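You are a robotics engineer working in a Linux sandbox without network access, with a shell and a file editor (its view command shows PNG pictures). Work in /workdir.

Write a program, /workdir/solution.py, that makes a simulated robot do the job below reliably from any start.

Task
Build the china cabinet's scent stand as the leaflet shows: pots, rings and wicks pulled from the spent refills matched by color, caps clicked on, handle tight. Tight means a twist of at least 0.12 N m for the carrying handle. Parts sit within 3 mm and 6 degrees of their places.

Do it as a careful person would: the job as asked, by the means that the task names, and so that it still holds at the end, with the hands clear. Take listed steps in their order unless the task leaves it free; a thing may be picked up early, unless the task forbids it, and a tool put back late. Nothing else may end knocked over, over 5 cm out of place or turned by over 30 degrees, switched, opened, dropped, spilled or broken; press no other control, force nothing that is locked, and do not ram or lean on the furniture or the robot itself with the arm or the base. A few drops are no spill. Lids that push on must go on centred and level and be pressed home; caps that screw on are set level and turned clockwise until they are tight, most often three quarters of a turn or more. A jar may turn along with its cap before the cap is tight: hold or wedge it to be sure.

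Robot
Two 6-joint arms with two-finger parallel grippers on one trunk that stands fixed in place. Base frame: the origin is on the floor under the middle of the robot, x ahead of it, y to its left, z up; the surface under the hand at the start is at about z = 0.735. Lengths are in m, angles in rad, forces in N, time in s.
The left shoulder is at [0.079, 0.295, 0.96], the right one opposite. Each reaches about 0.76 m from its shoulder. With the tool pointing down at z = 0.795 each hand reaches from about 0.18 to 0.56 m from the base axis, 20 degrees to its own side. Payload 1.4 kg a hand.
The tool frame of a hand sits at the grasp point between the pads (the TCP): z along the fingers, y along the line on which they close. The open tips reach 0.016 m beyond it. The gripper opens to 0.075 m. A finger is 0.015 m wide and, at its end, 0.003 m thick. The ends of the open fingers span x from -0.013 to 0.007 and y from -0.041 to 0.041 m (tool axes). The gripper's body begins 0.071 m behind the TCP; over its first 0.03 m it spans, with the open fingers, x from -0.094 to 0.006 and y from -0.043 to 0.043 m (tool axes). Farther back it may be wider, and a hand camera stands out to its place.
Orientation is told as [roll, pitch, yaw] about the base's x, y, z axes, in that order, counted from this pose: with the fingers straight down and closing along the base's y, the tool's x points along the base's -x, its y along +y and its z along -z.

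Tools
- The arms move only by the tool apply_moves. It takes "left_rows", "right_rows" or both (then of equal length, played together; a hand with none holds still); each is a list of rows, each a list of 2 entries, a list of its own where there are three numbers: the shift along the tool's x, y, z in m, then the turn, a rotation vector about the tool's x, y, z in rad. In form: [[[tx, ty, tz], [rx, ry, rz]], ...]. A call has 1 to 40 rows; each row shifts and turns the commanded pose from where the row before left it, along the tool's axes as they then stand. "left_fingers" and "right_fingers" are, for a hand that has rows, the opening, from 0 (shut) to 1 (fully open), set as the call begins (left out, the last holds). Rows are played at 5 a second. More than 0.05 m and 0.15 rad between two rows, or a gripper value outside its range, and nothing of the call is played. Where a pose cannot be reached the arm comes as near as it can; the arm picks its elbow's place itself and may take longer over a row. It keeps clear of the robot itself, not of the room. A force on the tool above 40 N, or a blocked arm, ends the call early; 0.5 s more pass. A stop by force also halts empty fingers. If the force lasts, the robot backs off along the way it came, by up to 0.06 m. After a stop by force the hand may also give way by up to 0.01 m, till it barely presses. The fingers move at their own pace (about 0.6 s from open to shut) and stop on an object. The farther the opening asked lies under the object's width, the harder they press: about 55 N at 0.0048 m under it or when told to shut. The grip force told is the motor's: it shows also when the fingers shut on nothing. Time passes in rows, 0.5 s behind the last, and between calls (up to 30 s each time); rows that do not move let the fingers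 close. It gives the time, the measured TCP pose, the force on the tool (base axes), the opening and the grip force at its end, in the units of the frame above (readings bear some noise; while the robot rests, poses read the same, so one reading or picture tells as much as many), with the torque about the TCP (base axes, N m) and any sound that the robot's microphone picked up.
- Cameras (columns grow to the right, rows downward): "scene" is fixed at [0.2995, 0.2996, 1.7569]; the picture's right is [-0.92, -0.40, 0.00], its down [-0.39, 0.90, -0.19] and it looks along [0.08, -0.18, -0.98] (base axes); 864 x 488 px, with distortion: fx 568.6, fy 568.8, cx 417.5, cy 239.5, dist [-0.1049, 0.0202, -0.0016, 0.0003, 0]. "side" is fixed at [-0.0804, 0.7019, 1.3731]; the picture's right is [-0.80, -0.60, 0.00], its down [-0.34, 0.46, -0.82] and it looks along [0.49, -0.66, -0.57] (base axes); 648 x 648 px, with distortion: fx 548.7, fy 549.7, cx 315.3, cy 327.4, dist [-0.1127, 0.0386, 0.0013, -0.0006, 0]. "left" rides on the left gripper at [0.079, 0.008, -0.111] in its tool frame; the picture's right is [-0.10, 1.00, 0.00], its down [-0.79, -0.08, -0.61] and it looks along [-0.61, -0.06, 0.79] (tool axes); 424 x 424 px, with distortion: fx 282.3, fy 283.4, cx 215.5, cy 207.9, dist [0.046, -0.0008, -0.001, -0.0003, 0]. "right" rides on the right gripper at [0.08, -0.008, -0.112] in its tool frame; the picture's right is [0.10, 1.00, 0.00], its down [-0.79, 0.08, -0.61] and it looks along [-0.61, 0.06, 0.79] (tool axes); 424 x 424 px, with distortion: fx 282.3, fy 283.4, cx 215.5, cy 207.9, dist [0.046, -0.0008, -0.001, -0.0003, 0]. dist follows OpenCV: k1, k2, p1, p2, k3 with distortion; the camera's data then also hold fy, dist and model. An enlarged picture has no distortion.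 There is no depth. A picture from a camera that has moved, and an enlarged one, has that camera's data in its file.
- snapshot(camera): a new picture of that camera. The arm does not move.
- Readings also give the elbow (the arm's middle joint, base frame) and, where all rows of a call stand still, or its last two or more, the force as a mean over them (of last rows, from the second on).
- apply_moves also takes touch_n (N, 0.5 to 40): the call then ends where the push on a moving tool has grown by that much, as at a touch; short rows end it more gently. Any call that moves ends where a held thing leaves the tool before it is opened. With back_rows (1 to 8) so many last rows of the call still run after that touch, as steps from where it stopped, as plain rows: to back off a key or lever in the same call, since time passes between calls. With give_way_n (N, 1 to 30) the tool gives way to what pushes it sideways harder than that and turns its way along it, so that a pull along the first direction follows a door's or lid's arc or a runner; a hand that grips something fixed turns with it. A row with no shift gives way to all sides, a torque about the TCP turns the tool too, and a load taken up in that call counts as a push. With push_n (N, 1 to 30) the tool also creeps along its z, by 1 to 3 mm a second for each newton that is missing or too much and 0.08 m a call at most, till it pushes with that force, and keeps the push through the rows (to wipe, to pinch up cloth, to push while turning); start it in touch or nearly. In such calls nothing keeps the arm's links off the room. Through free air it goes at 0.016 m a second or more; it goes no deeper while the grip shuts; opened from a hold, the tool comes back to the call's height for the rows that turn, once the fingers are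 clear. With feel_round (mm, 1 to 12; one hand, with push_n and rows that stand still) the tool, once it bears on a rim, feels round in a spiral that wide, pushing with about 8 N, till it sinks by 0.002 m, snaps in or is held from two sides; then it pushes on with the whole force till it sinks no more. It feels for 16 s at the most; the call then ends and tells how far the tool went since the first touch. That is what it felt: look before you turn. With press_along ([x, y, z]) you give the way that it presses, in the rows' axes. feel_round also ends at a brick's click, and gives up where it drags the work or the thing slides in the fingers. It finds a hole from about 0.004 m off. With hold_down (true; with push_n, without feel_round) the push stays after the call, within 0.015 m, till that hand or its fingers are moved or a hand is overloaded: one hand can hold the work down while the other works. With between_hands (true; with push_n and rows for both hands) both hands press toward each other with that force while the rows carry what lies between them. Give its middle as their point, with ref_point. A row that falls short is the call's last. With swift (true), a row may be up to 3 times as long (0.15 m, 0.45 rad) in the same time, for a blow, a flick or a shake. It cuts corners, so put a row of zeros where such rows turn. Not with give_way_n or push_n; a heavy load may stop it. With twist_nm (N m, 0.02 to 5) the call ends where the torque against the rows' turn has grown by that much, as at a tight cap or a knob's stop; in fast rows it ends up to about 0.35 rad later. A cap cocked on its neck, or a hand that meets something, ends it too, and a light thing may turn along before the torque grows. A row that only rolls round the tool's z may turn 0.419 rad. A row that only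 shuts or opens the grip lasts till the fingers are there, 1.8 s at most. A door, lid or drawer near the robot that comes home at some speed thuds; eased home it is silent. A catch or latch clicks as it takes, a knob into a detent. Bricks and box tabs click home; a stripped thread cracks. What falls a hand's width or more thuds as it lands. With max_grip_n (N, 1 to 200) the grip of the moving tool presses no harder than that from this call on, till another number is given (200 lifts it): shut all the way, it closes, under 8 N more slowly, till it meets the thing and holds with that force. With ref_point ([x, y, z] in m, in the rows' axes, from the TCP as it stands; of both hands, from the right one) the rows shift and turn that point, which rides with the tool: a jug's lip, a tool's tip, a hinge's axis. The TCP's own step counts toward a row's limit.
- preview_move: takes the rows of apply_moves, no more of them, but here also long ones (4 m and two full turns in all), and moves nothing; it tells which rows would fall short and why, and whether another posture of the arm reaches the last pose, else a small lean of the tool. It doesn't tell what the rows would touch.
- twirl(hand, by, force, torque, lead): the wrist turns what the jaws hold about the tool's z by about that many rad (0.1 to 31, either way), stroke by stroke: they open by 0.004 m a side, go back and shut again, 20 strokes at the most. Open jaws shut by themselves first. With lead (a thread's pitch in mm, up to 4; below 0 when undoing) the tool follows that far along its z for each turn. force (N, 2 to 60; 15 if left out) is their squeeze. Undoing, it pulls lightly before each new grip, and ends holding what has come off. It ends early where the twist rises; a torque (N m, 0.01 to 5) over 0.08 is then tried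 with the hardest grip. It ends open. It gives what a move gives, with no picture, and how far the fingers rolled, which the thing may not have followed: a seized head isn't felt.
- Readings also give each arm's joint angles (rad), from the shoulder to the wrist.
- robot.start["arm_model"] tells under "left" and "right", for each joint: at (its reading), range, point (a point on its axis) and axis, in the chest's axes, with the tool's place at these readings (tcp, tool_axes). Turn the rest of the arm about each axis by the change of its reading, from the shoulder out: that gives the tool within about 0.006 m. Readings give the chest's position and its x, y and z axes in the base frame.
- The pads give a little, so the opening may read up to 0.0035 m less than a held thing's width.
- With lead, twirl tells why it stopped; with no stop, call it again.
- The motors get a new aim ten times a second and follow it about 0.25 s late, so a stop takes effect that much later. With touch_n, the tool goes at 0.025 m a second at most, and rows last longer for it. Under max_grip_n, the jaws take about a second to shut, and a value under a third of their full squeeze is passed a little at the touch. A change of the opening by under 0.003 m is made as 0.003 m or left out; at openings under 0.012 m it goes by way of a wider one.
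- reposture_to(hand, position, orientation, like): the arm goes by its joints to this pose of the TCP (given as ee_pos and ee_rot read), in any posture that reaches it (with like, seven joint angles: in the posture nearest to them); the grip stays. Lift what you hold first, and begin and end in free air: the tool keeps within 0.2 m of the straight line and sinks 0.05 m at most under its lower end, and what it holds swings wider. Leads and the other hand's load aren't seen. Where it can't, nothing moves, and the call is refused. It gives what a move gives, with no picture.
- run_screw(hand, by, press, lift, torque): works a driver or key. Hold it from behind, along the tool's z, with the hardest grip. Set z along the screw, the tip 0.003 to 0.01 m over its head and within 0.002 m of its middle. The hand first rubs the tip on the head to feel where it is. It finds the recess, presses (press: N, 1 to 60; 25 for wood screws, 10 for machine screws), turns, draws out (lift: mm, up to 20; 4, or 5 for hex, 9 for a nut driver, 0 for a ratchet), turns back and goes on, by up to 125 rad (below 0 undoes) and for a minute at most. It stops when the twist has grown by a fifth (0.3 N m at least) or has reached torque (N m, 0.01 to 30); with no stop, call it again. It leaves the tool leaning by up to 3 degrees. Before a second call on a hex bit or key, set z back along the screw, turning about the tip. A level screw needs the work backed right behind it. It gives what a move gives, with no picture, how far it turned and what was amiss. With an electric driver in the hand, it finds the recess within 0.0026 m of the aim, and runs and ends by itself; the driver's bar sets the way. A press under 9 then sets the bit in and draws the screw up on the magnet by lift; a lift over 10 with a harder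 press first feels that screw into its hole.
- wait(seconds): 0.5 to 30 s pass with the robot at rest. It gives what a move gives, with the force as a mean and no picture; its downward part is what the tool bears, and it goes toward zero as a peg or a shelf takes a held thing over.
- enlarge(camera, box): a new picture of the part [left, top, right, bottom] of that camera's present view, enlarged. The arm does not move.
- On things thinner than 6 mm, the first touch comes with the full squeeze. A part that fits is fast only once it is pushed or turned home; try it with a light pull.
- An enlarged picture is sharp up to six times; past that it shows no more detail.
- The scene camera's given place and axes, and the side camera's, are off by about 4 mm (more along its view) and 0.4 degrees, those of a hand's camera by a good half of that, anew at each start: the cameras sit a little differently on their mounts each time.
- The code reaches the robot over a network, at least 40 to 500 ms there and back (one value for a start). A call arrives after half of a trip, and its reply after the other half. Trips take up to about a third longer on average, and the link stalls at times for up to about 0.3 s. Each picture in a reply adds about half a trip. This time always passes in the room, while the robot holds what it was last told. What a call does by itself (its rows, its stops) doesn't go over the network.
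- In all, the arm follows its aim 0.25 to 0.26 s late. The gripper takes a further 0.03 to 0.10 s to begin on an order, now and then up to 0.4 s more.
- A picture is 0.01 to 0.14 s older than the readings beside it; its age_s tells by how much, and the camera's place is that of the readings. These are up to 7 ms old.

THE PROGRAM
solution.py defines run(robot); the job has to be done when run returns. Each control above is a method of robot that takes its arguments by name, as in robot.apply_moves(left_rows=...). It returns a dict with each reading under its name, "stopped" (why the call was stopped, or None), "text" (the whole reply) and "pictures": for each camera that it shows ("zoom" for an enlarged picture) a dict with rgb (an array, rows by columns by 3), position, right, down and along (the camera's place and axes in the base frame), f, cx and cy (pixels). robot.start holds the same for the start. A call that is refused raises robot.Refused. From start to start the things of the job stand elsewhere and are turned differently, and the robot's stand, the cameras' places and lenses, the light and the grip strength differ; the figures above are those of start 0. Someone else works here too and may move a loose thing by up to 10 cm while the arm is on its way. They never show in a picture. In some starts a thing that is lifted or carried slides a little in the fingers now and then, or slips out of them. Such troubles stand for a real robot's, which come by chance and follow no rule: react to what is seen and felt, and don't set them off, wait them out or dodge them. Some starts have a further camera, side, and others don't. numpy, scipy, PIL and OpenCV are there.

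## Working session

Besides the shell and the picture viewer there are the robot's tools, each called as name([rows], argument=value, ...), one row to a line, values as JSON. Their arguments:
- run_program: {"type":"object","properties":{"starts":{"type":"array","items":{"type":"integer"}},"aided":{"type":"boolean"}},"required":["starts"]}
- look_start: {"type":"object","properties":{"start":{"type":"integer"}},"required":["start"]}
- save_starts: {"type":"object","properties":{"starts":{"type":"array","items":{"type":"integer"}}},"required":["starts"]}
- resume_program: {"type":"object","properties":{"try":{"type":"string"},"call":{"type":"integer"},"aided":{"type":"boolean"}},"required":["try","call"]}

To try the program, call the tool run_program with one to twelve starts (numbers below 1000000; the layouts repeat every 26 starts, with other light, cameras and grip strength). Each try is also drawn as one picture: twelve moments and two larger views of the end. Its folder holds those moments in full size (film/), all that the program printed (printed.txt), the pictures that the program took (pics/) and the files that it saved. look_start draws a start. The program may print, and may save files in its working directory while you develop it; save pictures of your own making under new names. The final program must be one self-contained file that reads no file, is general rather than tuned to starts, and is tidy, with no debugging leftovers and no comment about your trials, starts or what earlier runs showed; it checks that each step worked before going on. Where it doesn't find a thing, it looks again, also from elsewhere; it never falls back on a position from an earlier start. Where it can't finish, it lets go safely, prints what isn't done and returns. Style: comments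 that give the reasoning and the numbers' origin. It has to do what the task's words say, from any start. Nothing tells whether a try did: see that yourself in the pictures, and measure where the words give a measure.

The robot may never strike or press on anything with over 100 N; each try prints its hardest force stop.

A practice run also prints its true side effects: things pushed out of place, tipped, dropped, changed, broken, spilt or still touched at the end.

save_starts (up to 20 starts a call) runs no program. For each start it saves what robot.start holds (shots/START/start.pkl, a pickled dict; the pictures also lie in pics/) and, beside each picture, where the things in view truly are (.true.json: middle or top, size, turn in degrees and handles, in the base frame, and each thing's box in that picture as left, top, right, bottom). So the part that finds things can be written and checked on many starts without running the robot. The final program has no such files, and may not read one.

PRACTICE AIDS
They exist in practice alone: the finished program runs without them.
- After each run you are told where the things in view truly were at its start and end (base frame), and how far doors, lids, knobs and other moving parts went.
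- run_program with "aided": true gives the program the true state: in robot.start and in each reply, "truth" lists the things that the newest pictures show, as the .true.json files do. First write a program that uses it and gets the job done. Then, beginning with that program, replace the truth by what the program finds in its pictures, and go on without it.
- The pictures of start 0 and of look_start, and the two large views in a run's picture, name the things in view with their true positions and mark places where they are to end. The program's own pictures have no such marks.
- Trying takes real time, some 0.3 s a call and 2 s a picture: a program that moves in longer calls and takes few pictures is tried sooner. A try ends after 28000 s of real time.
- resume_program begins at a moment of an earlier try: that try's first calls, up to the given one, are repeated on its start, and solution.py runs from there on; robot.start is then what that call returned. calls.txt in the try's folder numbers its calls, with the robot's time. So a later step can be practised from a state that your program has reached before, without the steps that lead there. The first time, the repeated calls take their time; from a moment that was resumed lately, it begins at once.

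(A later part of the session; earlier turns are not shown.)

run_program(starts=[28,29,31,32,34,37,38,39,40,41], aided=true)

```text
start 28: the program ran to its end; ended at 9 s after 7 calls; force stops 0; side effects: none; picture: runs/021_start28/film.png
truly, at the start (base frame, m): yellow scent pot middle [0.372, -0.186, 0.773], turned -166.0 degrees; yellow wick middle [0.365, 0.182, 0.788], turned -99.0 degrees; purple scent pot middle [0.358, 0.083, 0.773], turned 73.0 degrees; purple wick middle [0.365, -0.288, 0.788], turned -93.0 degrees; red scent pot middle [0.435, -0.198, 0.773], turned -90.0 degrees; red wick middle [0.44, 0.277, 0.788], turned -87.0 degrees; green scent pot middle [0.438, 0.073, 0.773], turned -18.0 degrees; green wick middle [0.44, -0.383, 0.788], turned -81.0 degrees; pierced cap middle [0.47, 0.136, 0.759], turned -96.0 degrees; pierced cap middle [0.635, -0.127, 0.751], turned 95.0 degrees; pierced cap middle [0.576, 0.176, 0.759], turned -105.0 degrees; pierced cap middle [0.596, -0.265, 0.759], turned 174.0 degrees; carrying handle middle [0.565, -0.053, 0.808], turned 0.0 degrees; lilac refill bottle middle [0.365, -0.288, 0.773], turned -93.0 degrees; pine refill bottle middle [0.44, -0.383, 0.773], turned -81.0 degrees; cherry refill bottle middle [0.44, 0.277, 0.773], turned -87.0 degrees
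truly, at the end (base frame, m): yellow scent pot middle [0.372, -0.186, 0.773], turned -166.0 degrees; yellow wick middle [0.365, 0.182, 0.788], turned -99.0 degrees; purple scent pot middle [0.358, 0.083, 0.773], turned 73.0 degrees; purple wick middle [0.365, -0.288, 0.788], turned -93.0 degrees; red scent pot middle [0.435, -0.198, 0.773], turned -90.0 degrees; red wick middle [0.44, 0.277, 0.788], turned -87.0 degrees; green scent pot middle [0.438, 0.073, 0.773], turned -18.0 degrees; green wick middle [0.44, -0.383, 0.788], turned -81.0 degrees; pierced cap middle [0.47, 0.136, 0.759], turned -96.0 degrees; pierced cap middle [0.635, -0.127, 0.751], turned 95.0 degrees; pierced cap middle [0.576, 0.176, 0.759], turned -105.0 degrees; pierced cap middle [0.596, -0.265, 0.759], turned 174.0 degrees; carrying handle middle [0.565, -0.053, 0.808], turned 0.0 degrees; lilac refill bottle middle [0.365, -0.288, 0.773], turned -93.0 degrees; pine refill bottle middle [0.44, -0.383, 0.773], turned -81.0 degrees; cherry refill bottle middle [0.44, 0.277, 0.773], turned -87.0 degrees

start 29: the program ran to its end; ended at 10 s after 7 calls; force stops 0; side effects: none; picture: runs/021_start29/film.png
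truly, at the start (base frame, m): yellow scent pot middle [0.302, -0.106, 0.773], turned 21.0 degrees; yellow wick middle [0.365, 0.282, 0.788], turned -99.0 degrees; purple scent pot middle [0.334, 0.217, 0.773], turned 163.0 degrees; purple wick middle [0.365, -0.188, 0.788], turned -93.0 degrees; red scent pot middle [0.416, -0.08, 0.773], turned -4.0 degrees; red wick middle [0.44, 0.377, 0.788], turned -87.0 degrees; green scent pot middle [0.412, 0.165, 0.773], turned -172.0 degrees; green wick middle [0.44, -0.283, 0.788], turned -81.0 degrees; pierced cap middle [0.578, 0.201, 0.759], turned -76.0 degrees; pierced cap middle [0.54, -0.054, 0.759], turned 157.0 degrees; pierced cap middle [0.489, 0.239, 0.759], turned -86.0 degrees; pierced cap middle [0.579, -0.19, 0.759], turned 61.0 degrees; carrying handle middle [0.565, 0.047, 0.808], turned 0.0 degrees; lilac refill bottle middle [0.365, -0.188, 0.773], turned -93.0 degrees; lemon refill bottle middle [0.365, 0.282, 0.773], turned -99.0 degrees; pine refill bottle middle [0.44, -0.283, 0.773], turned -81.0 degrees
truly, at the end (base frame, m): yellow scent pot middle [0.302, -0.106, 0.773], turned 21.0 degrees; yellow wick middle [0.365, 0.282, 0.788], turned -99.0 degrees; purple scent pot middle [0.334, 0.217, 0.773], turned 163.0 degrees; purple wick middle [0.365, -0.188, 0.788], turned -93.0 degrees; red scent pot middle [0.416, -0.08, 0.773], turned -4.0 degrees; red wick middle [0.44, 0.377, 0.788], turned -87.0 degrees; green scent pot middle [0.412, 0.165, 0.773], turned -172.0 degrees; green wick middle [0.44, -0.283, 0.788], turned -81.0 degrees; pierced cap middle [0.578, 0.201, 0.759], turned -76.0 degrees; pierced cap middle [0.54, -0.054, 0.759], turned 157.0 degrees; pierced cap middle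 [0.489, 0.239, 0.759], turned -86.0 degrees; pierced cap middle [0.579, -0.19, 0.759], turned 61.0 degrees; carrying handle middle [0.565, 0.047, 0.808], turned 0.0 degrees; lemon refill bottle middle [0.365, 0.282, 0.773], turned -99.0 degrees; cherry refill bottle middle [0.44, 0.377, 0.773], turned -87.0 degrees; pine refill bottle middle [0.44, -0.283, 0.773], turned -81.0 degrees

start 31: the program ran to its end; ended at 9 s after 5 calls; force stops 0; side effects: none; picture: runs/021_start31/film.png
truly, at the start (base frame, m): yellow scent pot middle [0.368, -0.119, 0.773], turned 162.0 degrees; yellow wick middle [0.365, 0.282, 0.788], turned -99.0 degrees; purple scent pot middle [0.337, 0.189, 0.773], turned 101.0 degrees; purple wick middle [0.365, -0.188, 0.788], turned -93.0 degrees; red scent pot middle [0.473, -0.069, 0.773], turned -84.0 degrees; red wick middle [0.44, 0.377, 0.788], turned -87.0 degrees; green scent pot middle [0.434, 0.17, 0.773], turned 146.0 degrees; green wick middle [0.44, -0.283, 0.788], turned -81.0 degrees; pierced cap middle [0.497, 0.189, 0.759], turned 103.0 degrees; pierced cap middle [0.606, -0.034, 0.759], turned 100.0 degrees; pierced cap middle [0.58, 0.276, 0.759], turned 156.0 degrees; pierced cap middle [0.552, -0.176, 0.759], turned -153.0 degrees; carrying handle middle [0.565, 0.047, 0.808], turned 0.0 degrees; lilac refill bottle middle [0.365, -0.188, 0.773], turned -93.0 degrees; cherry refill bottle middle [0.44, 0.377, 0.773], turned -87.0 degrees; pine refill bottle middle [0.44, -0.283, 0.773], turned -81.0 degrees
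truly, at the end (base frame, m): yellow scent pot middle [0.368, -0.119, 0.773], turned 162.0 degrees; yellow wick middle [0.365, 0.282, 0.788], turned -99.0 degrees; purple scent pot middle [0.337, 0.189, 0.773], turned 101.0 degrees; purple wick middle [0.365, -0.188, 0.788], turned -93.0 degrees; red scent pot middle [0.473, -0.069, 0.773], turned -84.0 degrees; red wick middle [0.44, 0.377, 0.788], turned -87.0 degrees; green scent pot middle [0.434, 0.17, 0.773], turned 146.0 degrees; green wick middle [0.44, -0.283, 0.788], turned -81.0 degrees; pierced cap middle [0.497, 0.189, 0.759], turned 103.0 degrees; pierced cap middle [0.606, -0.034, 0.759], turned 100.0 degrees; pierced cap middle [0.58, 0.276, 0.759], turned 156.0 degrees; pierced cap middle [0.552, -0.176, 0.759], turned -153.0 degrees; carrying handle middle [0.565, 0.047, 0.808], turned 0.0 degrees; lemon refill bottle middle [0.365, 0.282, 0.773], turned -99.0 degrees; cherry refill bottle middle [0.44, 0.377, 0.773], turned -87.0 degrees; pine refill bottle middle [0.44, -0.283, 0.773], turned -81.0 degrees

start 32: the program ran to its end; ended at 7 s after 5 calls; force stops 0; side effects: none; picture: runs/021_start32/film.png
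truly, at the start (base frame, m): yellow scent pot middle [0.35, -0.048, 0.773], turned -90.0 degrees; yellow wick middle [0.365, 0.332, 0.788], turned -99.0 degrees; purple scent pot middle [0.39, 0.245, 0.773], turned -166.0 degrees; purple wick middle [0.365, -0.138, 0.788], turned -93.0 degrees; red scent pot middle [0.419, -0.048, 0.773], turned -139.0 degrees; red wick middle [0.44, 0.427, 0.788], turned -87.0 degrees; green scent pot middle [0.48, 0.233, 0.773], turned 30.0 degrees; green wick middle [0.44, -0.233, 0.788], turned -81.0 degrees; pierced cap middle [0.545, 0.227, 0.764], turned 0.0 degrees; pierced cap middle [0.563, -0.051, 0.759], turned 91.0 degrees; pierced cap middle [0.588, 0.303, 0.759], turned 159.0 degrees; pierced cap middle [0.56, -0.184, 0.759], turned -1.0 degrees; carrying handle middle [0.565, 0.097, 0.808], turned 0.0 degrees; lilac refill bottle middle [0.365, -0.138, 0.773], turned -93.0 degrees; lemon refill bottle middle [0.365, 0.332, 0.773], turned -99.0 degrees; cherry refill bottle middle [0.44, 0.427, 0.773], turned -87.0 degrees
truly, at the end (base frame, m): yellow scent pot middle [0.35, -0.048, 0.773], turned -90.0 degrees; yellow wick middle [0.365, 0.332, 0.788], turned -99.0 degrees; purple scent pot middle [0.39, 0.245, 0.773], turned -166.0 degrees; purple wick middle [0.365, -0.138, 0.788], turned -93.0 degrees; red scent pot middle [0.419, -0.048, 0.773], turned -139.0 degrees; red wick middle [0.44, 0.427, 0.788], turned -87.0 degrees; green scent pot middle [0.48, 0.233, 0.773], turned 30.0 degrees; green wick middle [0.44, -0.233, 0.788], turned -81.0 degrees; pierced cap middle [0.545, 0.227, 0.764], turned 0.0 degrees; pierced cap middle [0.563, -0.051, 0.759], turned 91.0 degrees; pierced cap middle [0.588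, 0.303, 0.759], turned 159.0 degrees; pierced cap middle [0.56, -0.184, 0.759], turned -1.0 degrees; carrying handle middle [0.565, 0.097, 0.808], turned 0.0 degrees; lemon refill bottle middle [0.365, 0.332, 0.773], turned -99.0 degrees; cherry refill bottle middle [0.44, 0.427, 0.773], turned -87.0 degrees; pine refill bottle middle [0.44, -0.233, 0.773], turned -81.0 degrees

start 34: the program ran to its end; ended at 9 s after 7 calls; force stops 0; side effects: none; picture: runs/021_start34/film.png
truly, at the start (base frame, m): yellow scent pot middle [0.328, -0.089, 0.773], turned -45.0 degrees; yellow wick middle [0.365, 0.282, 0.788], turned -99.0 degrees; purple scent pot middle [0.35, 0.192, 0.773], turned -90.0 degrees; purple wick middle [0.365, -0.188, 0.788], turned -93.0 degrees; red scent pot middle [0.435, -0.098, 0.773], turned -90.0 degrees; red wick middle [0.44, 0.377, 0.788], turned -87.0 degrees; green scent pot middle [0.451, 0.227, 0.773], turned 115.0 degrees; green wick middle [0.44, -0.283, 0.788], turned -81.0 degrees; pierced cap middle [0.597, 0.194, 0.759], turned -6.0 degrees; pierced cap middle [0.492, -0.067, 0.759], turned 7.0 degrees; pierced cap middle [0.6, 0.292, 0.759], turned -30.0 degrees; pierced cap middle [0.565, -0.213, 0.759], turned -39.0 degrees; carrying handle middle [0.565, 0.047, 0.808], turned 0.0 degrees; lilac refill bottle middle [0.365, -0.188, 0.773], turned -93.0 degrees; lemon refill bottle middle [0.365, 0.282, 0.773], turned -99.0 degrees; marble scent stand middle [0.43, 0.047, 0.758], turned -90.0 degrees
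truly, at the end (base frame, m): yellow scent pot middle [0.328, -0.089, 0.773], turned -45.0 degrees; yellow wick middle [0.365, 0.282, 0.788], turned -99.0 degrees; purple scent pot middle [0.35, 0.192, 0.773], turned -90.0 degrees; purple wick middle [0.365, -0.188, 0.788], turned -93.0 degrees; red scent pot middle [0.435, -0.098, 0.773], turned -90.0 degrees; red wick middle [0.44, 0.377, 0.788], turned -87.0 degrees; green scent pot middle [0.451, 0.227, 0.773], turned 115.0 degrees; green wick middle [0.44, -0.283, 0.788], turned -81.0 degrees; pierced cap middle [0.597, 0.194, 0.759], turned -6.0 degrees; pierced cap middle [0.492, -0.067, 0.759], turned 7.0 degrees; pierced cap middle [0.6, 0.292, 0.759], turned -30.0 degrees; pierced cap middle [0.565, -0.213, 0.759], turned -39.0 degrees; carrying handle middle [0.565, 0.047, 0.808], turned 0.0 degrees; lemon refill bottle middle [0.365, 0.282, 0.773], turned -99.0 degrees; cherry refill bottle middle [0.44, 0.377, 0.773], turned -87.0 degrees; pine refill bottle middle [0.44, -0.283, 0.773], turned -81.0 degrees

start 37: the program ran to its end; ended at 10 s after 9 calls; force stops 0; side effects: none; picture: runs/021_start37/film.png
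truly, at the start (base frame, m): yellow scent pot middle [0.319, -0.052, 0.773], turned 56.0 degrees; yellow wick middle [0.365, 0.332, 0.788], turned -99.0 degrees; purple scent pot middle [0.363, 0.24, 0.773], turned 77.0 degrees; purple wick middle [0.365, -0.138, 0.788], turned -93.0 degrees; red scent pot middle [0.443, -0.023, 0.773], turned -30.0 degrees; red wick middle [0.44, 0.427, 0.788], turned -87.0 degrees; green scent pot middle [0.462, 0.282, 0.773], turned 43.0 degrees; green wick middle [0.44, -0.233, 0.788], turned -81.0 degrees; pierced cap middle [0.606, 0.265, 0.759], turned 45.0 degrees; pierced cap middle [0.607, -0.052, 0.759], turned 38.0 degrees; pierced cap middle [0.601, 0.35, 0.759], turned 99.0 degrees; pierced cap middle [0.588, -0.11, 0.759], turned 159.0 degrees; carrying handle middle [0.565, 0.097, 0.808], turned 0.0 degrees; lilac refill bottle middle [0.365, -0.138, 0.773], turned -93.0 degrees; lemon refill bottle middle [0.365, 0.332, 0.773], turned -99.0 degrees; marble scent stand middle [0.43, 0.097, 0.758], turned -90.0 degrees
truly, at the end (base frame, m): yellow scent pot middle [0.319, -0.052, 0.773], turned 56.0 degrees; yellow wick middle [0.365, 0.332, 0.788], turned -99.0 degrees; purple scent pot middle [0.363, 0.24, 0.773], turned 77.0 degrees; purple wick middle [0.365, -0.138, 0.788], turned -93.0 degrees; red scent pot middle [0.443, -0.023, 0.773], turned -30.0 degrees; red wick middle [0.44, 0.427, 0.788], turned -87.0 degrees; green scent pot middle [0.462, 0.282, 0.773], turned 43.0 degrees; green wick middle [0.44, -0.233, 0.788], turned -81.0 degrees; pierced cap middle [0.606, 0.265, 0.759], turned 45.0 degrees; pierced cap middle [0.607, -0.052, 0.759], turned 38.0 degrees; pierced cap middle [0.601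, 0.35, 0.759], turned 99.0 degrees; pierced cap middle [0.588, -0.11, 0.759], turned 159.0 degrees; carrying handle middle [0.565, 0.097, 0.808], turned 0.0 degrees; lemon refill bottle middle [0.365, 0.332, 0.773], turned -99.0 degrees; cherry refill bottle middle [0.44, 0.427, 0.773], turned -87.0 degrees; pine refill bottle middle [0.44, -0.233, 0.773], turned -81.0 degrees

start 38: the program ran to its end; ended at 10 s after 7 calls; force stops 0; side effects: none; picture: runs/021_start38/film.png
truly, at the start (base frame, m): yellow scent pot middle [0.251, -0.098, 0.773], turned 152.0 degrees; yellow wick middle [0.315, 0.232, 0.788], turned -99.0 degrees; purple scent pot middle [0.303, 0.117, 0.773], turned -8.0 degrees; purple wick middle [0.315, -0.238, 0.788], turned -93.0 degrees; red scent pot middle [0.42, -0.146, 0.773], turned 129.0 degrees; red wick middle [0.39, 0.327, 0.788], turned -87.0 degrees; green scent pot middle [0.403, 0.137, 0.773], turned 51.0 degrees; green wick middle [0.39, -0.333, 0.788], turned -81.0 degrees; pierced cap middle [0.538, 0.138, 0.759], turned -2.0 degrees; pierced cap middle [0.593, -0.079, 0.751], turned 12.0 degrees; pierced cap middle [0.465, 0.162, 0.759], turned -99.0 degrees; pierced cap middle [0.515, -0.239, 0.759], turned 138.0 degrees; carrying handle middle [0.515, -0.003, 0.808], turned 0.0 degrees; lilac refill bottle middle [0.315, -0.238, 0.773], turned -93.0 degrees; pine refill bottle middle [0.39, -0.333, 0.773], turned -81.0 degrees; lemon refill bottle middle [0.315, 0.232, 0.773], turned -99.0 degrees
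truly, at the end (base frame, m): yellow scent pot middle [0.251, -0.098, 0.773], turned 152.0 degrees; yellow wick middle [0.315, 0.232, 0.788], turned -99.0 degrees; purple scent pot middle [0.303, 0.117, 0.773], turned -8.0 degrees; purple wick middle [0.315, -0.238, 0.788], turned -93.0 degrees; red scent pot middle [0.42, -0.146, 0.773], turned 129.0 degrees; red wick middle [0.39, 0.327, 0.788], turned -87.0 degrees; green scent pot middle [0.403, 0.137, 0.773], turned 51.0 degrees; green wick middle [0.39, -0.333, 0.788], turned -81.0 degrees; pierced cap middle [0.538, 0.138, 0.759], turned -2.0 degrees; pierced cap middle [0.593, -0.079, 0.751], turned 12.0 degrees; pierced cap middle [0.465, 0.162, 0.759], turned -99.0 degrees; pierced cap middle [0.515, -0.239, 0.759], turned 138.0 degrees; carrying handle middle [0.515, -0.003, 0.808], turned 0.0 degrees; cherry refill bottle middle [0.39, 0.327, 0.773], turned -87.0 degrees; pine refill bottle middle [0.39, -0.333, 0.773], turned -81.0 degrees; lemon refill bottle middle [0.315, 0.232, 0.773], turned -99.0 degrees

start 39: the program ran to its end; ended at 9 s after 7 calls; force stops 0; side effects: none; picture: runs/021_start39/film.png
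truly, at the start (base frame, m): yellow scent pot middle [0.424, -0.086, 0.773], turned -57.0 degrees; yellow wick middle [0.465, 0.282, 0.788], turned -99.0 degrees; purple scent pot middle [0.494, 0.173, 0.773], turned 171.0 degrees; purple wick middle [0.465, -0.188, 0.788], turned -93.0 degrees; red scent pot middle [0.533, -0.108, 0.773], turned -36.0 degrees; red wick middle [0.54, 0.377, 0.788], turned -87.0 degrees; green scent pot middle [0.561, 0.198, 0.773], turned -177.0 degrees; green wick middle [0.54, -0.283, 0.788], turned -81.0 degrees; pierced cap middle [0.645, 0.177, 0.764], turned 0.0 degrees; pierced cap middle [0.608, -0.085, 0.759], turned -8.0 degrees; pierced cap middle [0.598, 0.268, 0.759], turned -177.0 degrees; pierced cap middle [0.62, -0.226, 0.759], turned 164.0 degrees; carrying handle middle [0.665, 0.047, 0.808], turned 0.0 degrees; lilac refill bottle middle [0.465, -0.188, 0.773], turned -93.0 degrees; pine refill bottle middle [0.54, -0.283, 0.773], turned -81.0 degrees; lemon refill bottle middle [0.465, 0.282, 0.773], turned -99.0 degrees
truly, at the end (base frame, m): yellow scent pot middle [0.424, -0.086, 0.773], turned -57.0 degrees; yellow wick middle [0.465, 0.282, 0.788], turned -99.0 degrees; purple scent pot middle [0.494, 0.173, 0.773], turned 171.0 degrees; purple wick middle [0.465, -0.188, 0.788], turned -93.0 degrees; red scent pot middle [0.533, -0.108, 0.773], turned -36.0 degrees; red wick middle [0.54, 0.377, 0.788], turned -87.0 degrees; green scent pot middle [0.561, 0.198, 0.773], turned -177.0 degrees; green wick middle [0.54, -0.283, 0.788], turned -81.0 degrees; pierced cap middle [0.645, 0.177, 0.764], turned 0.0 degrees; pierced cap middle [0.608, -0.085, 0.759], turned -8.0 degrees; pierced cap middle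 [0.598, 0.268, 0.759], turned -177.0 degrees; pierced cap middle [0.62, -0.226, 0.759], turned 164.0 degrees; carrying handle middle [0.665, 0.047, 0.808], turned 0.0 degrees; lemon refill bottle middle [0.465, 0.282, 0.773], turned -99.0 degrees; cherry refill bottle middle [0.54, 0.377, 0.773], turned -87.0 degrees

start 40: the program ran to its end; ended at 10 s after 7 calls; force stops 0; side effects: none; picture: runs/021_start40/film.png
truly, at the start (base frame, m): yellow scent pot middle [0.37, -0.026, 0.773], turned 139.0 degrees; yellow wick middle [0.365, 0.332, 0.788], turned -99.0 degrees; purple scent pot middle [0.306, 0.221, 0.773], turned 152.0 degrees; purple wick middle [0.365, -0.138, 0.788], turned -93.0 degrees; red scent pot middle [0.493, -0.016, 0.773], turned 8.0 degrees; red wick middle [0.44, 0.427, 0.788], turned -87.0 degrees; green scent pot middle [0.476, 0.256, 0.773], turned 48.0 degrees; green wick middle [0.44, -0.233, 0.788], turned -81.0 degrees; pierced cap middle [0.602, 0.213, 0.759], turned -96.0 degrees; pierced cap middle [0.573, -0.011, 0.759], turned -146.0 degrees; pierced cap middle [0.522, 0.335, 0.759], turned -148.0 degrees; pierced cap middle [0.604, -0.093, 0.759], turned 116.0 degrees; carrying handle middle [0.565, 0.097, 0.808], turned 0.0 degrees; lilac refill bottle middle [0.365, -0.138, 0.773], turned -93.0 degrees; pine refill bottle middle [0.44, -0.233, 0.773], turned -81.0 degrees; lemon refill bottle middle [0.365, 0.332, 0.773], turned -99.0 degrees
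truly, at the end (base frame, m): yellow scent pot middle [0.37, -0.026, 0.773], turned 139.0 degrees; yellow wick middle [0.365, 0.332, 0.788], turned -99.0 degrees; purple scent pot middle [0.306, 0.221, 0.773], turned 152.0 degrees; purple wick middle [0.365, -0.138, 0.788], turned -93.0 degrees; red scent pot middle [0.493, -0.016, 0.773], turned 8.0 degrees; red wick middle [0.44, 0.427, 0.788], turned -87.0 degrees; green scent pot middle [0.476, 0.256, 0.773], turned 48.0 degrees; green wick middle [0.44, -0.233, 0.788], turned -81.0 degrees; pierced cap middle [0.602, 0.213, 0.759], turned -96.0 degrees; pierced cap middle [0.573, -0.011, 0.759], turned -146.0 degrees; pierced cap middle [0.522, 0.335, 0.759], turned -148.0 degrees; pierced cap middle [0.604, -0.093, 0.759], turned 116.0 degrees; carrying handle middle [0.565, 0.097, 0.808], turned 0.0 degrees; lemon refill bottle middle [0.365, 0.332, 0.773], turned -99.0 degrees; cherry refill bottle middle [0.44, 0.427, 0.773], turned -87.0 degrees; pine refill bottle middle [0.44, -0.233, 0.773], turned -81.0 degrees

start 41: the program ran to its end; ended at 9 s after 7 calls; force stops 0; side effects: none; picture: runs/021_start41/film.png
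truly, at the start (base frame, m): yellow scent pot middle [0.365, 0.003, 0.773], turned 174.0 degrees; yellow wick middle [0.415, 0.282, 0.788], turned -99.0 degrees; purple scent pot middle [0.364, 0.189, 0.773], turned -45.0 degrees; purple wick middle [0.415, -0.188, 0.788], turned -93.0 degrees; red scent pot middle [0.477, -0.086, 0.773], turned 52.0 degrees; red wick middle [0.49, 0.377, 0.788], turned -87.0 degrees; green scent pot middle [0.517, 0.178, 0.773], turned 46.0 degrees; green wick middle [0.49, -0.283, 0.788], turned -81.0 degrees; pierced cap middle [0.626, 0.199, 0.759], turned 63.0 degrees; pierced cap middle [0.637, -0.081, 0.759], turned 19.0 degrees; pierced cap middle [0.641, 0.258, 0.759], turned 97.0 degrees; pierced cap middle [0.559, -0.236, 0.759], turned -142.0 degrees; carrying handle middle [0.615, 0.047, 0.808], turned 0.0 degrees; lilac refill bottle middle [0.415, -0.188, 0.773], turned -93.0 degrees; lemon refill bottle middle [0.415, 0.282, 0.773], turned -99.0 degrees; cherry refill bottle middle [0.49, 0.377, 0.773], turned -87.0 degrees
truly, at the end (base frame, m): yellow scent pot middle [0.365, 0.003, 0.773], turned 174.0 degrees; yellow wick middle [0.415, 0.282, 0.788], turned -99.0 degrees; purple scent pot middle [0.364, 0.189, 0.773], turned -45.0 degrees; purple wick middle [0.415, -0.188, 0.788], turned -93.0 degrees; red scent pot middle [0.477, -0.086, 0.773], turned 52.0 degrees; red wick middle [0.49, 0.377, 0.788], turned -87.0 degrees; green scent pot middle [0.517, 0.178, 0.773], turned 46.0 degrees; green wick middle [0.49, -0.283, 0.788], turned -81.0 degrees; pierced cap middle [0.626, 0.199, 0.759], turned 63.0 degrees; pierced cap middle [0.637, -0.081, 0.759], turned 19.0 degrees; pierced cap middle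 [0.641, 0.258, 0.759], turned 97.0 degrees; pierced cap middle [0.559, -0.236, 0.759], turned -142.0 degrees; carrying handle middle [0.615, 0.047, 0.808], turned 0.0 degrees; lemon refill bottle middle [0.415, 0.282, 0.773], turned -99.0 degrees; cherry refill bottle middle [0.49, 0.377, 0.773], turned -87.0 degrees; lilac refill bottle middle [0.415, -0.188, 0.773], turned -93.0 degrees
```

run_program(starts=[42,43,44,45,46,47,48,49,50,51], aided=true)

```text
start 42: the program ran to its end; ended at 12 s after 7 calls; force stops 0; side effects: none; picture: runs/022_start42/film.png
truly, at the start (base frame, m): yellow scent pot middle [0.304, 0.061, 0.773], turned 162.0 degrees; yellow wick middle [0.365, 0.382, 0.788], turned -99.0 degrees; purple scent pot middle [0.368, 0.323, 0.773], turned 87.0 degrees; purple wick middle [0.365, -0.088, 0.788], turned -93.0 degrees; red scent pot middle [0.456, -0.011, 0.773], turned -81.0 degrees; red wick middle [0.44, 0.477, 0.788], turned -87.0 degrees; green scent pot middle [0.441, 0.28, 0.773], turned -157.0 degrees; green wick middle [0.44, -0.183, 0.788], turned -81.0 degrees; pierced cap middle [0.586, 0.3, 0.759], turned -91.0 degrees; pierced cap middle [0.59, 0.084, 0.759], turned -152.0 degrees; pierced cap middle [0.514, 0.363, 0.759], turned -175.0 degrees; pierced cap middle [0.496, -0.073, 0.759], turned 125.0 degrees; carrying handle middle [0.565, 0.147, 0.808], turned 0.0 degrees; lilac refill bottle middle [0.365, -0.088, 0.773], turned -93.0 degrees; lemon refill bottle middle [0.365, 0.382, 0.773], turned -99.0 degrees; pine refill bottle middle [0.44, -0.183, 0.773], turned -81.0 degrees
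truly, at the end (base frame, m): yellow scent pot middle [0.304, 0.061, 0.773], turned 162.0 degrees; yellow wick middle [0.365, 0.382, 0.788], turned -99.0 degrees; purple scent pot middle [0.368, 0.323, 0.773], turned 87.0 degrees; purple wick middle [0.365, -0.088, 0.788], turned -93.0 degrees; red scent pot middle [0.456, -0.011, 0.773], turned -81.0 degrees; red wick middle [0.44, 0.477, 0.788], turned -87.0 degrees; green scent pot middle [0.441, 0.28, 0.773], turned -157.0 degrees; green wick middle [0.44, -0.183, 0.788], turned -81.0 degrees; pierced cap middle [0.586, 0.3, 0.759], turned -91.0 degrees; pierced cap middle [0.59, 0.084, 0.759], turned -152.0 degrees; pierced cap middle [0.514, 0.363, 0.759], turned -175.0 degrees; pierced cap middle [0.496, -0.073, 0.759], turned 125.0 degrees; carrying handle middle [0.565, 0.147, 0.808], turned 0.0 degrees; lemon refill bottle middle [0.365, 0.382, 0.773], turned -99.0 degrees; cherry refill bottle middle [0.44, 0.477, 0.773], turned -87.0 degrees; pine refill bottle middle [0.44, -0.183, 0.773], turned -81.0 degrees

start 43: the program ran to its end; ended at 9 s after 7 calls; force stops 0; side effects: none; picture: runs/022_start43/film.png
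truly, at the start (base frame, m): yellow scent pot middle [0.331, -0.076, 0.773], turned -173.0 degrees; yellow wick middle [0.365, 0.332, 0.788], turned -99.0 degrees; purple scent pot middle [0.32, 0.229, 0.773], turned 127.0 degrees; purple wick middle [0.365, -0.138, 0.788], turned -93.0 degrees; red scent pot middle [0.435, -0.048, 0.773], turned -90.0 degrees; red wick middle [0.44, 0.427, 0.788], turned -87.0 degrees; green scent pot middle [0.435, 0.242, 0.773], turned -90.0 degrees; green wick middle [0.44, -0.233, 0.788], turned -81.0 degrees; pierced cap middle [0.491, 0.28, 0.759], turned -157.0 degrees; pierced cap middle [0.492, -0.053, 0.759], turned -146.0 degrees; pierced cap middle [0.559, 0.314, 0.759], turned 13.0 degrees; pierced cap middle [0.504, -0.163, 0.759], turned -147.0 degrees; carrying handle middle [0.565, 0.097, 0.808], turned 0.0 degrees; lilac refill bottle middle [0.365, -0.138, 0.773], turned -93.0 degrees; marble scent stand middle [0.43, 0.097, 0.758], turned -90.0 degrees; pine refill bottle middle [0.44, -0.233, 0.773], turned -81.0 degrees
truly, at the end (base frame, m): yellow scent pot middle [0.331, -0.076, 0.773], turned -173.0 degrees; yellow wick middle [0.365, 0.332, 0.788], turned -99.0 degrees; purple scent pot middle [0.32, 0.229, 0.773], turned 127.0 degrees; purple wick middle [0.365, -0.138, 0.788], turned -93.0 degrees; red scent pot middle [0.435, -0.048, 0.773], turned -90.0 degrees; red wick middle [0.44, 0.427, 0.788], turned -87.0 degrees; green scent pot middle [0.435, 0.242, 0.773], turned -90.0 degrees; green wick middle [0.44, -0.233, 0.788], turned -81.0 degrees; pierced cap middle [0.491, 0.28, 0.759], turned -157.0 degrees; pierced cap middle [0.492, -0.053, 0.759], turned -146.0 degrees; pierced cap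 middle [0.559, 0.314, 0.759], turned 13.0 degrees; pierced cap middle [0.504, -0.163, 0.759], turned -147.0 degrees; carrying handle middle [0.565, 0.097, 0.808], turned 0.0 degrees; lemon refill bottle middle [0.365, 0.332, 0.773], turned -99.0 degrees; cherry refill bottle middle [0.44, 0.427, 0.773], turned -87.0 degrees; pine refill bottle middle [0.44, -0.233, 0.773], turned -81.0 degrees

start 44: the program ran to its end; ended at 9 s after 7 calls; force stops 0; side effects: none; picture: runs/022_start44/film.png
truly, at the start (base frame, m): yellow scent pot middle [0.327, -0.125, 0.773], turned -134.0 degrees; yellow wick middle [0.365, 0.232, 0.788], turned -99.0 degrees; purple scent pot middle [0.35, 0.142, 0.773], turned -90.0 degrees; purple wick middle [0.365, -0.238, 0.788], turned -93.0 degrees; red scent pot middle [0.483, -0.146, 0.773], turned -124.0 degrees; red wick middle [0.44, 0.327, 0.788], turned -87.0 degrees; green scent pot middle [0.471, 0.14, 0.773], turned 9.0 degrees; green wick middle [0.44, -0.333, 0.788], turned -81.0 degrees; pierced cap middle [0.533, 0.142, 0.759], turned 157.0 degrees; pierced cap middle [0.658, 0.007, 0.751], turned -120.0 degrees; pierced cap middle [0.694, 0.155, 0.751], turned 168.0 degrees; pierced cap middle [0.571, -0.213, 0.759], turned 85.0 degrees; carrying handle middle [0.565, -0.003, 0.808], turned 0.0 degrees; lilac refill bottle middle [0.365, -0.238, 0.773], turned -93.0 degrees; cherry refill bottle middle [0.44, 0.327, 0.773], turned -87.0 degrees; marble scent stand middle [0.43, -0.003, 0.758], turned -90.0 degrees
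truly, at the end (base frame, m): yellow scent pot middle [0.327, -0.125, 0.773], turned -134.0 degrees; yellow wick middle [0.365, 0.232, 0.788], turned -99.0 degrees; purple scent pot middle [0.35, 0.142, 0.773], turned -90.0 degrees; purple wick middle [0.365, -0.238, 0.788], turned -93.0 degrees; red scent pot middle [0.483, -0.146, 0.773], turned -124.0 degrees; red wick middle [0.44, 0.327, 0.788], turned -87.0 degrees; green scent pot middle [0.471, 0.14, 0.773], turned 9.0 degrees; green wick middle [0.44, -0.333, 0.788], turned -81.0 degrees; pierced cap middle [0.533, 0.142, 0.759], turned 157.0 degrees; pierced cap middle [0.658, 0.007, 0.751], turned -120.0 degrees; pierced cap middle [0.694, 0.155, 0.751], turned 168.0 degrees; pierced cap middle [0.571, -0.213, 0.759], turned 85.0 degrees; carrying handle middle [0.565, -0.003, 0.808], turned 0.0 degrees; lilac refill bottle middle [0.365, -0.238, 0.773], turned -93.0 degrees; lemon refill bottle middle [0.365, 0.232, 0.773], turned -99.0 degrees; pine refill bottle middle [0.44, -0.333, 0.773], turned -81.0 degrees

start 45: the program ran to its end; ended at 10 s after 7 calls; force stops 0; side effects: none; picture: runs/022_start45/film.png
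truly, at the start (base frame, m): yellow scent pot middle [0.366, -0.032, 0.773], turned -173.0 degrees; yellow wick middle [0.415, 0.332, 0.788], turned -99.0 degrees; purple scent pot middle [0.367, 0.255, 0.773], turned -48.0 degrees; purple wick middle [0.415, -0.138, 0.788], turned -93.0 degrees; red scent pot middle [0.471, -0.063, 0.773], turned 5.0 degrees; red wick middle [0.49, 0.427, 0.788], turned -87.0 degrees; green scent pot middle [0.546, 0.217, 0.773], turned 106.0 degrees; green wick middle [0.49, -0.233, 0.788], turned -81.0 degrees; pierced cap middle [0.725, 0.188, 0.751], turned 116.0 degrees; pierced cap middle [0.614, -0.068, 0.759], turned -145.0 degrees; pierced cap middle [0.567, 0.283, 0.759], turned 158.0 degrees; pierced cap middle [0.629, -0.171, 0.759], turned -41.0 degrees; carrying handle middle [0.615, 0.097, 0.808], turned 0.0 degrees; lilac refill bottle middle [0.415, -0.138, 0.773], turned -93.0 degrees; pine refill bottle middle [0.49, -0.233, 0.773], turned -81.0 degrees; lemon refill bottle middle [0.415, 0.332, 0.773], turned -99.0 degrees
truly, at the end (base frame, m): yellow scent pot middle [0.366, -0.032, 0.773], turned -173.0 degrees; yellow wick middle [0.415, 0.332, 0.788], turned -99.0 degrees; purple scent pot middle [0.367, 0.255, 0.773], turned -48.0 degrees; purple wick middle [0.415, -0.138, 0.788], turned -93.0 degrees; red scent pot middle [0.471, -0.063, 0.773], turned 5.0 degrees; red wick middle [0.49, 0.427, 0.788], turned -87.0 degrees; green scent pot middle [0.546, 0.217, 0.773], turned 106.0 degrees; green wick middle [0.49, -0.233, 0.788], turned -81.0 degrees; pierced cap middle [0.725, 0.188, 0.751], turned 116.0 degrees; pierced cap middle [0.614, -0.068, 0.759], turned -145.0 degrees; pierced cap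 middle [0.567, 0.283, 0.759], turned 158.0 degrees; pierced cap middle [0.629, -0.171, 0.759], turned -41.0 degrees; carrying handle middle [0.615, 0.097, 0.808], turned 0.0 degrees; lemon refill bottle middle [0.415, 0.332, 0.773], turned -99.0 degrees; cherry refill bottle middle [0.49, 0.427, 0.773], turned -87.0 degrees; pine refill bottle middle [0.49, -0.233, 0.773], turned -81.0 degrees

start 46: the program ran to its end; ended at 8 s after 7 calls; force stops 0; side effects: none; picture: runs/022_start46/film.png
truly, at the start (base frame, m): yellow scent pot middle [0.348, -0.092, 0.773], turned -108.0 degrees; yellow wick middle [0.415, 0.282, 0.788], turned -99.0 degrees; purple scent pot middle [0.4, 0.192, 0.773], turned -90.0 degrees; purple wick middle [0.415, -0.188, 0.788], turned -93.0 degrees; red scent pot middle [0.468, -0.113, 0.773], turned -87.0 degrees; red wick middle [0.49, 0.377, 0.788], turned -87.0 degrees; green scent pot middle [0.478, 0.239, 0.773], turned 2.0 degrees; green wick middle [0.49, -0.283, 0.788], turned -81.0 degrees; pierced cap middle [0.589, 0.202, 0.759], turned -32.0 degrees; pierced cap middle [0.638, -0.043, 0.759], turned -139.0 degrees; pierced cap middle [0.608, 0.28, 0.759], turned 153.0 degrees; pierced cap middle [0.641, -0.175, 0.759], turned -152.0 degrees; carrying handle middle [0.615, 0.047, 0.808], turned 0.0 degrees; lemon refill bottle middle [0.415, 0.282, 0.773], turned -99.0 degrees; lilac refill bottle middle [0.415, -0.188, 0.773], turned -93.0 degrees; marble scent stand middle [0.48, 0.047, 0.758], turned -90.0 degrees
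truly, at the end (base frame, m): yellow scent pot middle [0.348, -0.092, 0.773], turned -108.0 degrees; yellow wick middle [0.415, 0.282, 0.788], turned -99.0 degrees; purple scent pot middle [0.4, 0.192, 0.773], turned -90.0 degrees; purple wick middle [0.415, -0.188, 0.788], turned -93.0 degrees; red scent pot middle [0.468, -0.113, 0.773], turned -87.0 degrees; red wick middle [0.49, 0.377, 0.788], turned -87.0 degrees; green scent pot middle [0.478, 0.239, 0.773], turned 2.0 degrees; green wick middle [0.49, -0.283, 0.788], turned -81.0 degrees; pierced cap middle [0.589, 0.202, 0.759], turned -32.0 degrees; pierced cap middle [0.638, -0.043, 0.759], turned -139.0 degrees; pierced cap middle [0.608, 0.28, 0.759], turned 153.0 degrees; pierced cap middle [0.641, -0.175, 0.759], turned -152.0 degrees; carrying handle middle [0.615, 0.047, 0.808], turned 0.0 degrees; lemon refill bottle middle [0.415, 0.282, 0.773], turned -99.0 degrees; cherry refill bottle middle [0.49, 0.377, 0.773], turned -87.0 degrees; lilac refill bottle middle [0.415, -0.188, 0.773], turned -93.0 degrees

start 47: the program ran to its end; ended at 8 s after 7 calls; force stops 0; side effects: none; picture: runs/022_start47/film.png
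truly, at the start (base frame, m): yellow scent pot middle [0.294, -0.018, 0.773], turned 68.0 degrees; yellow wick middle [0.365, 0.332, 0.788], turned -99.0 degrees; purple scent pot middle [0.3, 0.265, 0.773], turned -134.0 degrees; purple wick middle [0.365, -0.138, 0.788], turned -93.0 degrees; red scent pot middle [0.47, -0.068, 0.773], turned -61.0 degrees; red wick middle [0.44, 0.427, 0.788], turned -87.0 degrees; green scent pot middle [0.408, 0.237, 0.773], turned -141.0 degrees; green wick middle [0.44, -0.233, 0.788], turned -81.0 degrees; pierced cap middle [0.495, 0.262, 0.759], turned -8.0 degrees; pierced cap middle [0.571, -0.003, 0.759], turned -12.0 degrees; pierced cap middle [0.578, 0.332, 0.759], turned 163.0 degrees; pierced cap middle [0.531, -0.172, 0.759], turned 135.0 degrees; carrying handle middle [0.565, 0.097, 0.808], turned 0.0 degrees; lilac refill bottle middle [0.365, -0.138, 0.773], turned -93.0 degrees; marble scent stand middle [0.43, 0.097, 0.758], turned -90.0 degrees; pine refill bottle middle [0.44, -0.233, 0.773], turned -81.0 degrees
truly, at the end (base frame, m): yellow scent pot middle [0.294, -0.018, 0.773], turned 68.0 degrees; yellow wick middle [0.365, 0.332, 0.788], turned -99.0 degrees; purple scent pot middle [0.3, 0.265, 0.773], turned -134.0 degrees; purple wick middle [0.365, -0.138, 0.788], turned -93.0 degrees; red scent pot middle [0.47, -0.068, 0.773], turned -61.0 degrees; red wick middle [0.44, 0.427, 0.788], turned -87.0 degrees; green scent pot middle [0.408, 0.237, 0.773], turned -141.0 degrees; green wick middle [0.44, -0.233, 0.788], turned -81.0 degrees; pierced cap middle [0.495, 0.262, 0.759], turned -8.0 degrees; pierced cap middle [0.571, -0.003, 0.759], turned -12.0 degrees; pierced cap middle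 [0.578, 0.332, 0.759], turned 163.0 degrees; pierced cap middle [0.531, -0.172, 0.759], turned 135.0 degrees; carrying handle middle [0.565, 0.097, 0.808], turned 0.0 degrees; lemon refill bottle middle [0.365, 0.332, 0.773], turned -99.0 degrees; cherry refill bottle middle [0.44, 0.427, 0.773], turned -87.0 degrees; pine refill bottle middle [0.44, -0.233, 0.773], turned -81.0 degrees

start 48: the program ran to its end; ended at 8 s after 6 calls; force stops 0; side effects: none; picture: runs/022_start48/film.png
truly, at the start (base frame, m): yellow scent pot middle [0.303, -0.055, 0.773], turned 137.0 degrees; yellow wick middle [0.365, 0.332, 0.788], turned -99.0 degrees; purple scent pot middle [0.335, 0.265, 0.773], turned -146.0 degrees; purple wick middle [0.365, -0.138, 0.788], turned -93.0 degrees; red scent pot middle [0.42, -0.019, 0.773], turned -92.0 degrees; red wick middle [0.44, 0.427, 0.788], turned -87.0 degrees; green scent pot middle [0.492, 0.276, 0.773], turned 179.0 degrees; green wick middle [0.44, -0.233, 0.788], turned -81.0 degrees; pierced cap middle [0.545, 0.227, 0.764], turned 0.0 degrees; pierced cap middle [0.555, -0.053, 0.759], turned -127.0 degrees; pierced cap middle [0.545, 0.302, 0.764], turned 0.0 degrees; pierced cap middle [0.627, -0.112, 0.756], turned -48.0 degrees; carrying handle middle [0.565, 0.097, 0.808], turned 0.0 degrees; lemon refill bottle middle [0.365, 0.332, 0.773], turned -99.0 degrees; marble scent stand middle [0.43, 0.097, 0.758], turned -90.0 degrees; grey baize board middle [0.45, 0.097, 0.745], turned -90.0 degrees
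truly, at the end (base frame, m): yellow scent pot middle [0.303, -0.055, 0.773], turned 137.0 degrees; yellow wick middle [0.365, 0.332, 0.788], turned -99.0 degrees; purple scent pot middle [0.335, 0.265, 0.773], turned -146.0 degrees; purple wick middle [0.365, -0.138, 0.788], turned -93.0 degrees; red scent pot middle [0.42, -0.019, 0.773], turned -92.0 degrees; red wick middle [0.44, 0.427, 0.788], turned -87.0 degrees; green scent pot middle [0.492, 0.276, 0.773], turned 179.0 degrees; green wick middle [0.44, -0.233, 0.788], turned -81.0 degrees; pierced cap middle [0.545, 0.227, 0.764], turned 0.0 degrees; pierced cap middle [0.555, -0.053, 0.759], turned -127.0 degrees; pierced cap middle [0.545, 0.302, 0.764], turned 0.0 degrees; pierced cap middle [0.627, -0.112, 0.756], turned -48.0 degrees; carrying handle middle [0.565, 0.097, 0.808], turned 0.0 degrees; lemon refill bottle middle [0.365, 0.332, 0.773], turned -99.0 degrees; cherry refill bottle middle [0.44, 0.427, 0.773], turned -87.0 degrees; pine refill bottle middle [0.44, -0.233, 0.773], turned -81.0 degrees

start 49: the program ran to its end; ended at 10 s after 7 calls; force stops 0; side effects: none; picture: runs/022_start49/film.png
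truly, at the start (base frame, m): yellow scent pot middle [0.307, 0.037, 0.773], turned 21.0 degrees; yellow wick middle [0.365, 0.332, 0.788], turned -99.0 degrees; purple scent pot middle [0.349, 0.253, 0.773], turned -99.0 degrees; purple wick middle [0.365, -0.138, 0.788], turned -93.0 degrees; red scent pot middle [0.435, -0.048, 0.773], turned -90.0 degrees; red wick middle [0.44, 0.427, 0.788], turned -87.0 degrees; green scent pot middle [0.436, 0.222, 0.773], turned -159.0 degrees; green wick middle [0.44, -0.233, 0.788], turned -81.0 degrees; pierced cap middle [0.606, 0.288, 0.759], turned 53.0 degrees; pierced cap middle [0.554, 0.023, 0.759], turned -111.0 degrees; pierced cap middle [0.604, 0.337, 0.759], turned 171.0 degrees; pierced cap middle [0.46, -0.109, 0.759], turned -100.0 degrees; carrying handle middle [0.565, 0.097, 0.808], turned 0.0 degrees; lilac refill bottle middle [0.365, -0.138, 0.773], turned -93.0 degrees; marble scent stand middle [0.43, 0.097, 0.758], turned -90.0 degrees; lemon refill bottle middle [0.365, 0.332, 0.773], turned -99.0 degrees
truly, at the end (base frame, m): yellow scent pot middle [0.307, 0.037, 0.773], turned 21.0 degrees; yellow wick middle [0.365, 0.332, 0.788], turned -99.0 degrees; purple scent pot middle [0.349, 0.253, 0.773], turned -99.0 degrees; purple wick middle [0.365, -0.138, 0.788], turned -93.0 degrees; red scent pot middle [0.435, -0.048, 0.773], turned -90.0 degrees; red wick middle [0.44, 0.427, 0.788], turned -87.0 degrees; green scent pot middle [0.436, 0.222, 0.773], turned -159.0 degrees; green wick middle [0.44, -0.233, 0.788], turned -81.0 degrees; pierced cap middle [0.606, 0.288, 0.759], turned 53.0 degrees; pierced cap middle [0.554, 0.023, 0.759], turned -111.0 degrees; pierced cap middle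 [0.604, 0.337, 0.759], turned 171.0 degrees; pierced cap middle [0.46, -0.109, 0.759], turned -100.0 degrees; carrying handle middle [0.565, 0.097, 0.808], turned 0.0 degrees; lemon refill bottle middle [0.365, 0.332, 0.773], turned -99.0 degrees; cherry refill bottle middle [0.44, 0.427, 0.773], turned -87.0 degrees; pine refill bottle middle [0.44, -0.233, 0.773], turned -81.0 degrees

start 50: the program ran to its end; ended at 10 s after 7 calls; force stops 0; side effects: none; picture: runs/022_start50/film.png
truly, at the start (base frame, m): yellow scent pot middle [0.348, 0.065, 0.773], turned 106.0 degrees; yellow wick middle [0.415, 0.382, 0.788], turned -99.0 degrees; purple scent pot middle [0.402, 0.313, 0.773], turned 167.0 degrees; purple wick middle [0.415, -0.088, 0.788], turned -93.0 degrees; red scent pot middle [0.485, 0.002, 0.773], turned -90.0 degrees; red wick middle [0.49, 0.477, 0.788], turned -87.0 degrees; green scent pot middle [0.517, 0.267, 0.773], turned 158.0 degrees; green wick middle [0.49, -0.183, 0.788], turned -81.0 degrees; pierced cap middle [0.611, 0.299, 0.759], turned 119.0 degrees; pierced cap middle [0.641, 0.058, 0.759], turned 56.0 degrees; pierced cap middle [0.732, 0.441, 0.751], turned -131.0 degrees; pierced cap middle [0.588, -0.131, 0.759], turned -137.0 degrees; carrying handle middle [0.615, 0.147, 0.808], turned 0.0 degrees; lilac refill bottle middle [0.415, -0.088, 0.773], turned -93.0 degrees; lemon refill bottle middle [0.415, 0.382, 0.773], turned -99.0 degrees; marble scent stand middle [0.48, 0.147, 0.758], turned -90.0 degrees
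truly, at the end (base frame, m): yellow scent pot middle [0.348, 0.065, 0.773], turned 106.0 degrees; yellow wick middle [0.415, 0.382, 0.788], turned -99.0 degrees; purple scent pot middle [0.402, 0.313, 0.773], turned 167.0 degrees; purple wick middle [0.415, -0.088, 0.788], turned -93.0 degrees; red scent pot middle [0.485, 0.002, 0.773], turned -90.0 degrees; red wick middle [0.49, 0.477, 0.788], turned -87.0 degrees; green scent pot middle [0.517, 0.267, 0.773], turned 158.0 degrees; green wick middle [0.49, -0.183, 0.788], turned -81.0 degrees; pierced cap middle [0.611, 0.299, 0.759], turned 119.0 degrees; pierced cap middle [0.641, 0.058, 0.759], turned 56.0 degrees; pierced cap middle [0.732, 0.441, 0.751], turned -131.0 degrees; pierced cap middle [0.588, -0.131, 0.759], turned -137.0 degrees; carrying handle middle [0.615, 0.147, 0.808], turned 0.0 degrees; lemon refill bottle middle [0.415, 0.382, 0.773], turned -99.0 degrees; cherry refill bottle middle [0.49, 0.477, 0.773], turned -87.0 degrees

start 51: the program ran to its end; ended at 8 s after 7 calls; force stops 0; side effects: none; picture: runs/022_start51/film.png
truly, at the start (base frame, m): yellow scent pot middle [0.424, -0.076, 0.773], turned -98.0 degrees; yellow wick middle [0.415, 0.282, 0.788], turned -99.0 degrees; purple scent pot middle [0.353, 0.193, 0.773], turned 176.0 degrees; purple wick middle [0.415, -0.188, 0.788], turned -93.0 degrees; red scent pot middle [0.527, -0.1, 0.773], turned -168.0 degrees; red wick middle [0.49, 0.377, 0.788], turned -87.0 degrees; green scent pot middle [0.485, 0.192, 0.773], turned -90.0 degrees; green wick middle [0.49, -0.283, 0.788], turned -81.0 degrees; pierced cap middle [0.549, 0.181, 0.759], turned 132.0 degrees; pierced cap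 middle [0.603, -0.043, 0.759], turned 166.0 degrees; pierced cap middle [0.633, 0.275, 0.759], turned -48.0 degrees; pierced cap middle [0.565, -0.225, 0.759], turned -15.0 degrees; carrying handle middle [0.615, 0.047, 0.808], turned 0.0 degrees; lilac refill bottle middle [0.415, -0.188, 0.773], turned -93.0 degrees; lemon refill bottle middle [0.415, 0.282, 0.773], turned -99.0 degrees; cherry refill bottle middle [0.49, 0.377, 0.773], turned -87.0 degrees
truly, at the end (base frame, m): yellow scent pot middle [0.424, -0.076, 0.773], turned -98.0 degrees; yellow wick middle [0.415, 0.282, 0.788], turned -99.0 degrees; purple scent pot middle [0.353, 0.193, 0.773], turned 176.0 degrees; purple wick middle [0.415, -0.188, 0.788], turned -93.0 degrees; red scent pot middle [0.527, -0.1, 0.773], turned -168.0 degrees; red wick middle [0.49, 0.377, 0.788], turned -87.0 degrees; green scent pot middle [0.485, 0.192, 0.773], turned -90.0 degrees; green wick middle [0.49, -0.283, 0.788], turned -81.0 degrees; pierced cap middle [0.549, 0.181, 0.759], turned 132.0 degrees; pierced cap middle [0.603, -0.043, 0.759], turned 166.0 degrees; pierced cap middle [0.633, 0.275, 0.759], turned -48.0 degrees; pierced cap middle [0.565, -0.225, 0.759], turned -15.0 degrees; carrying handle middle [0.615, 0.047, 0.808], turned 0.0 degrees; lemon refill bottle middle [0.415, 0.282, 0.773], turned -99.0 degrees; cherry refill bottle middle [0.49, 0.377, 0.773], turned -87.0 degrees; lilac refill bottle middle [0.415, -0.188, 0.773], turned -93.0 degrees
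```

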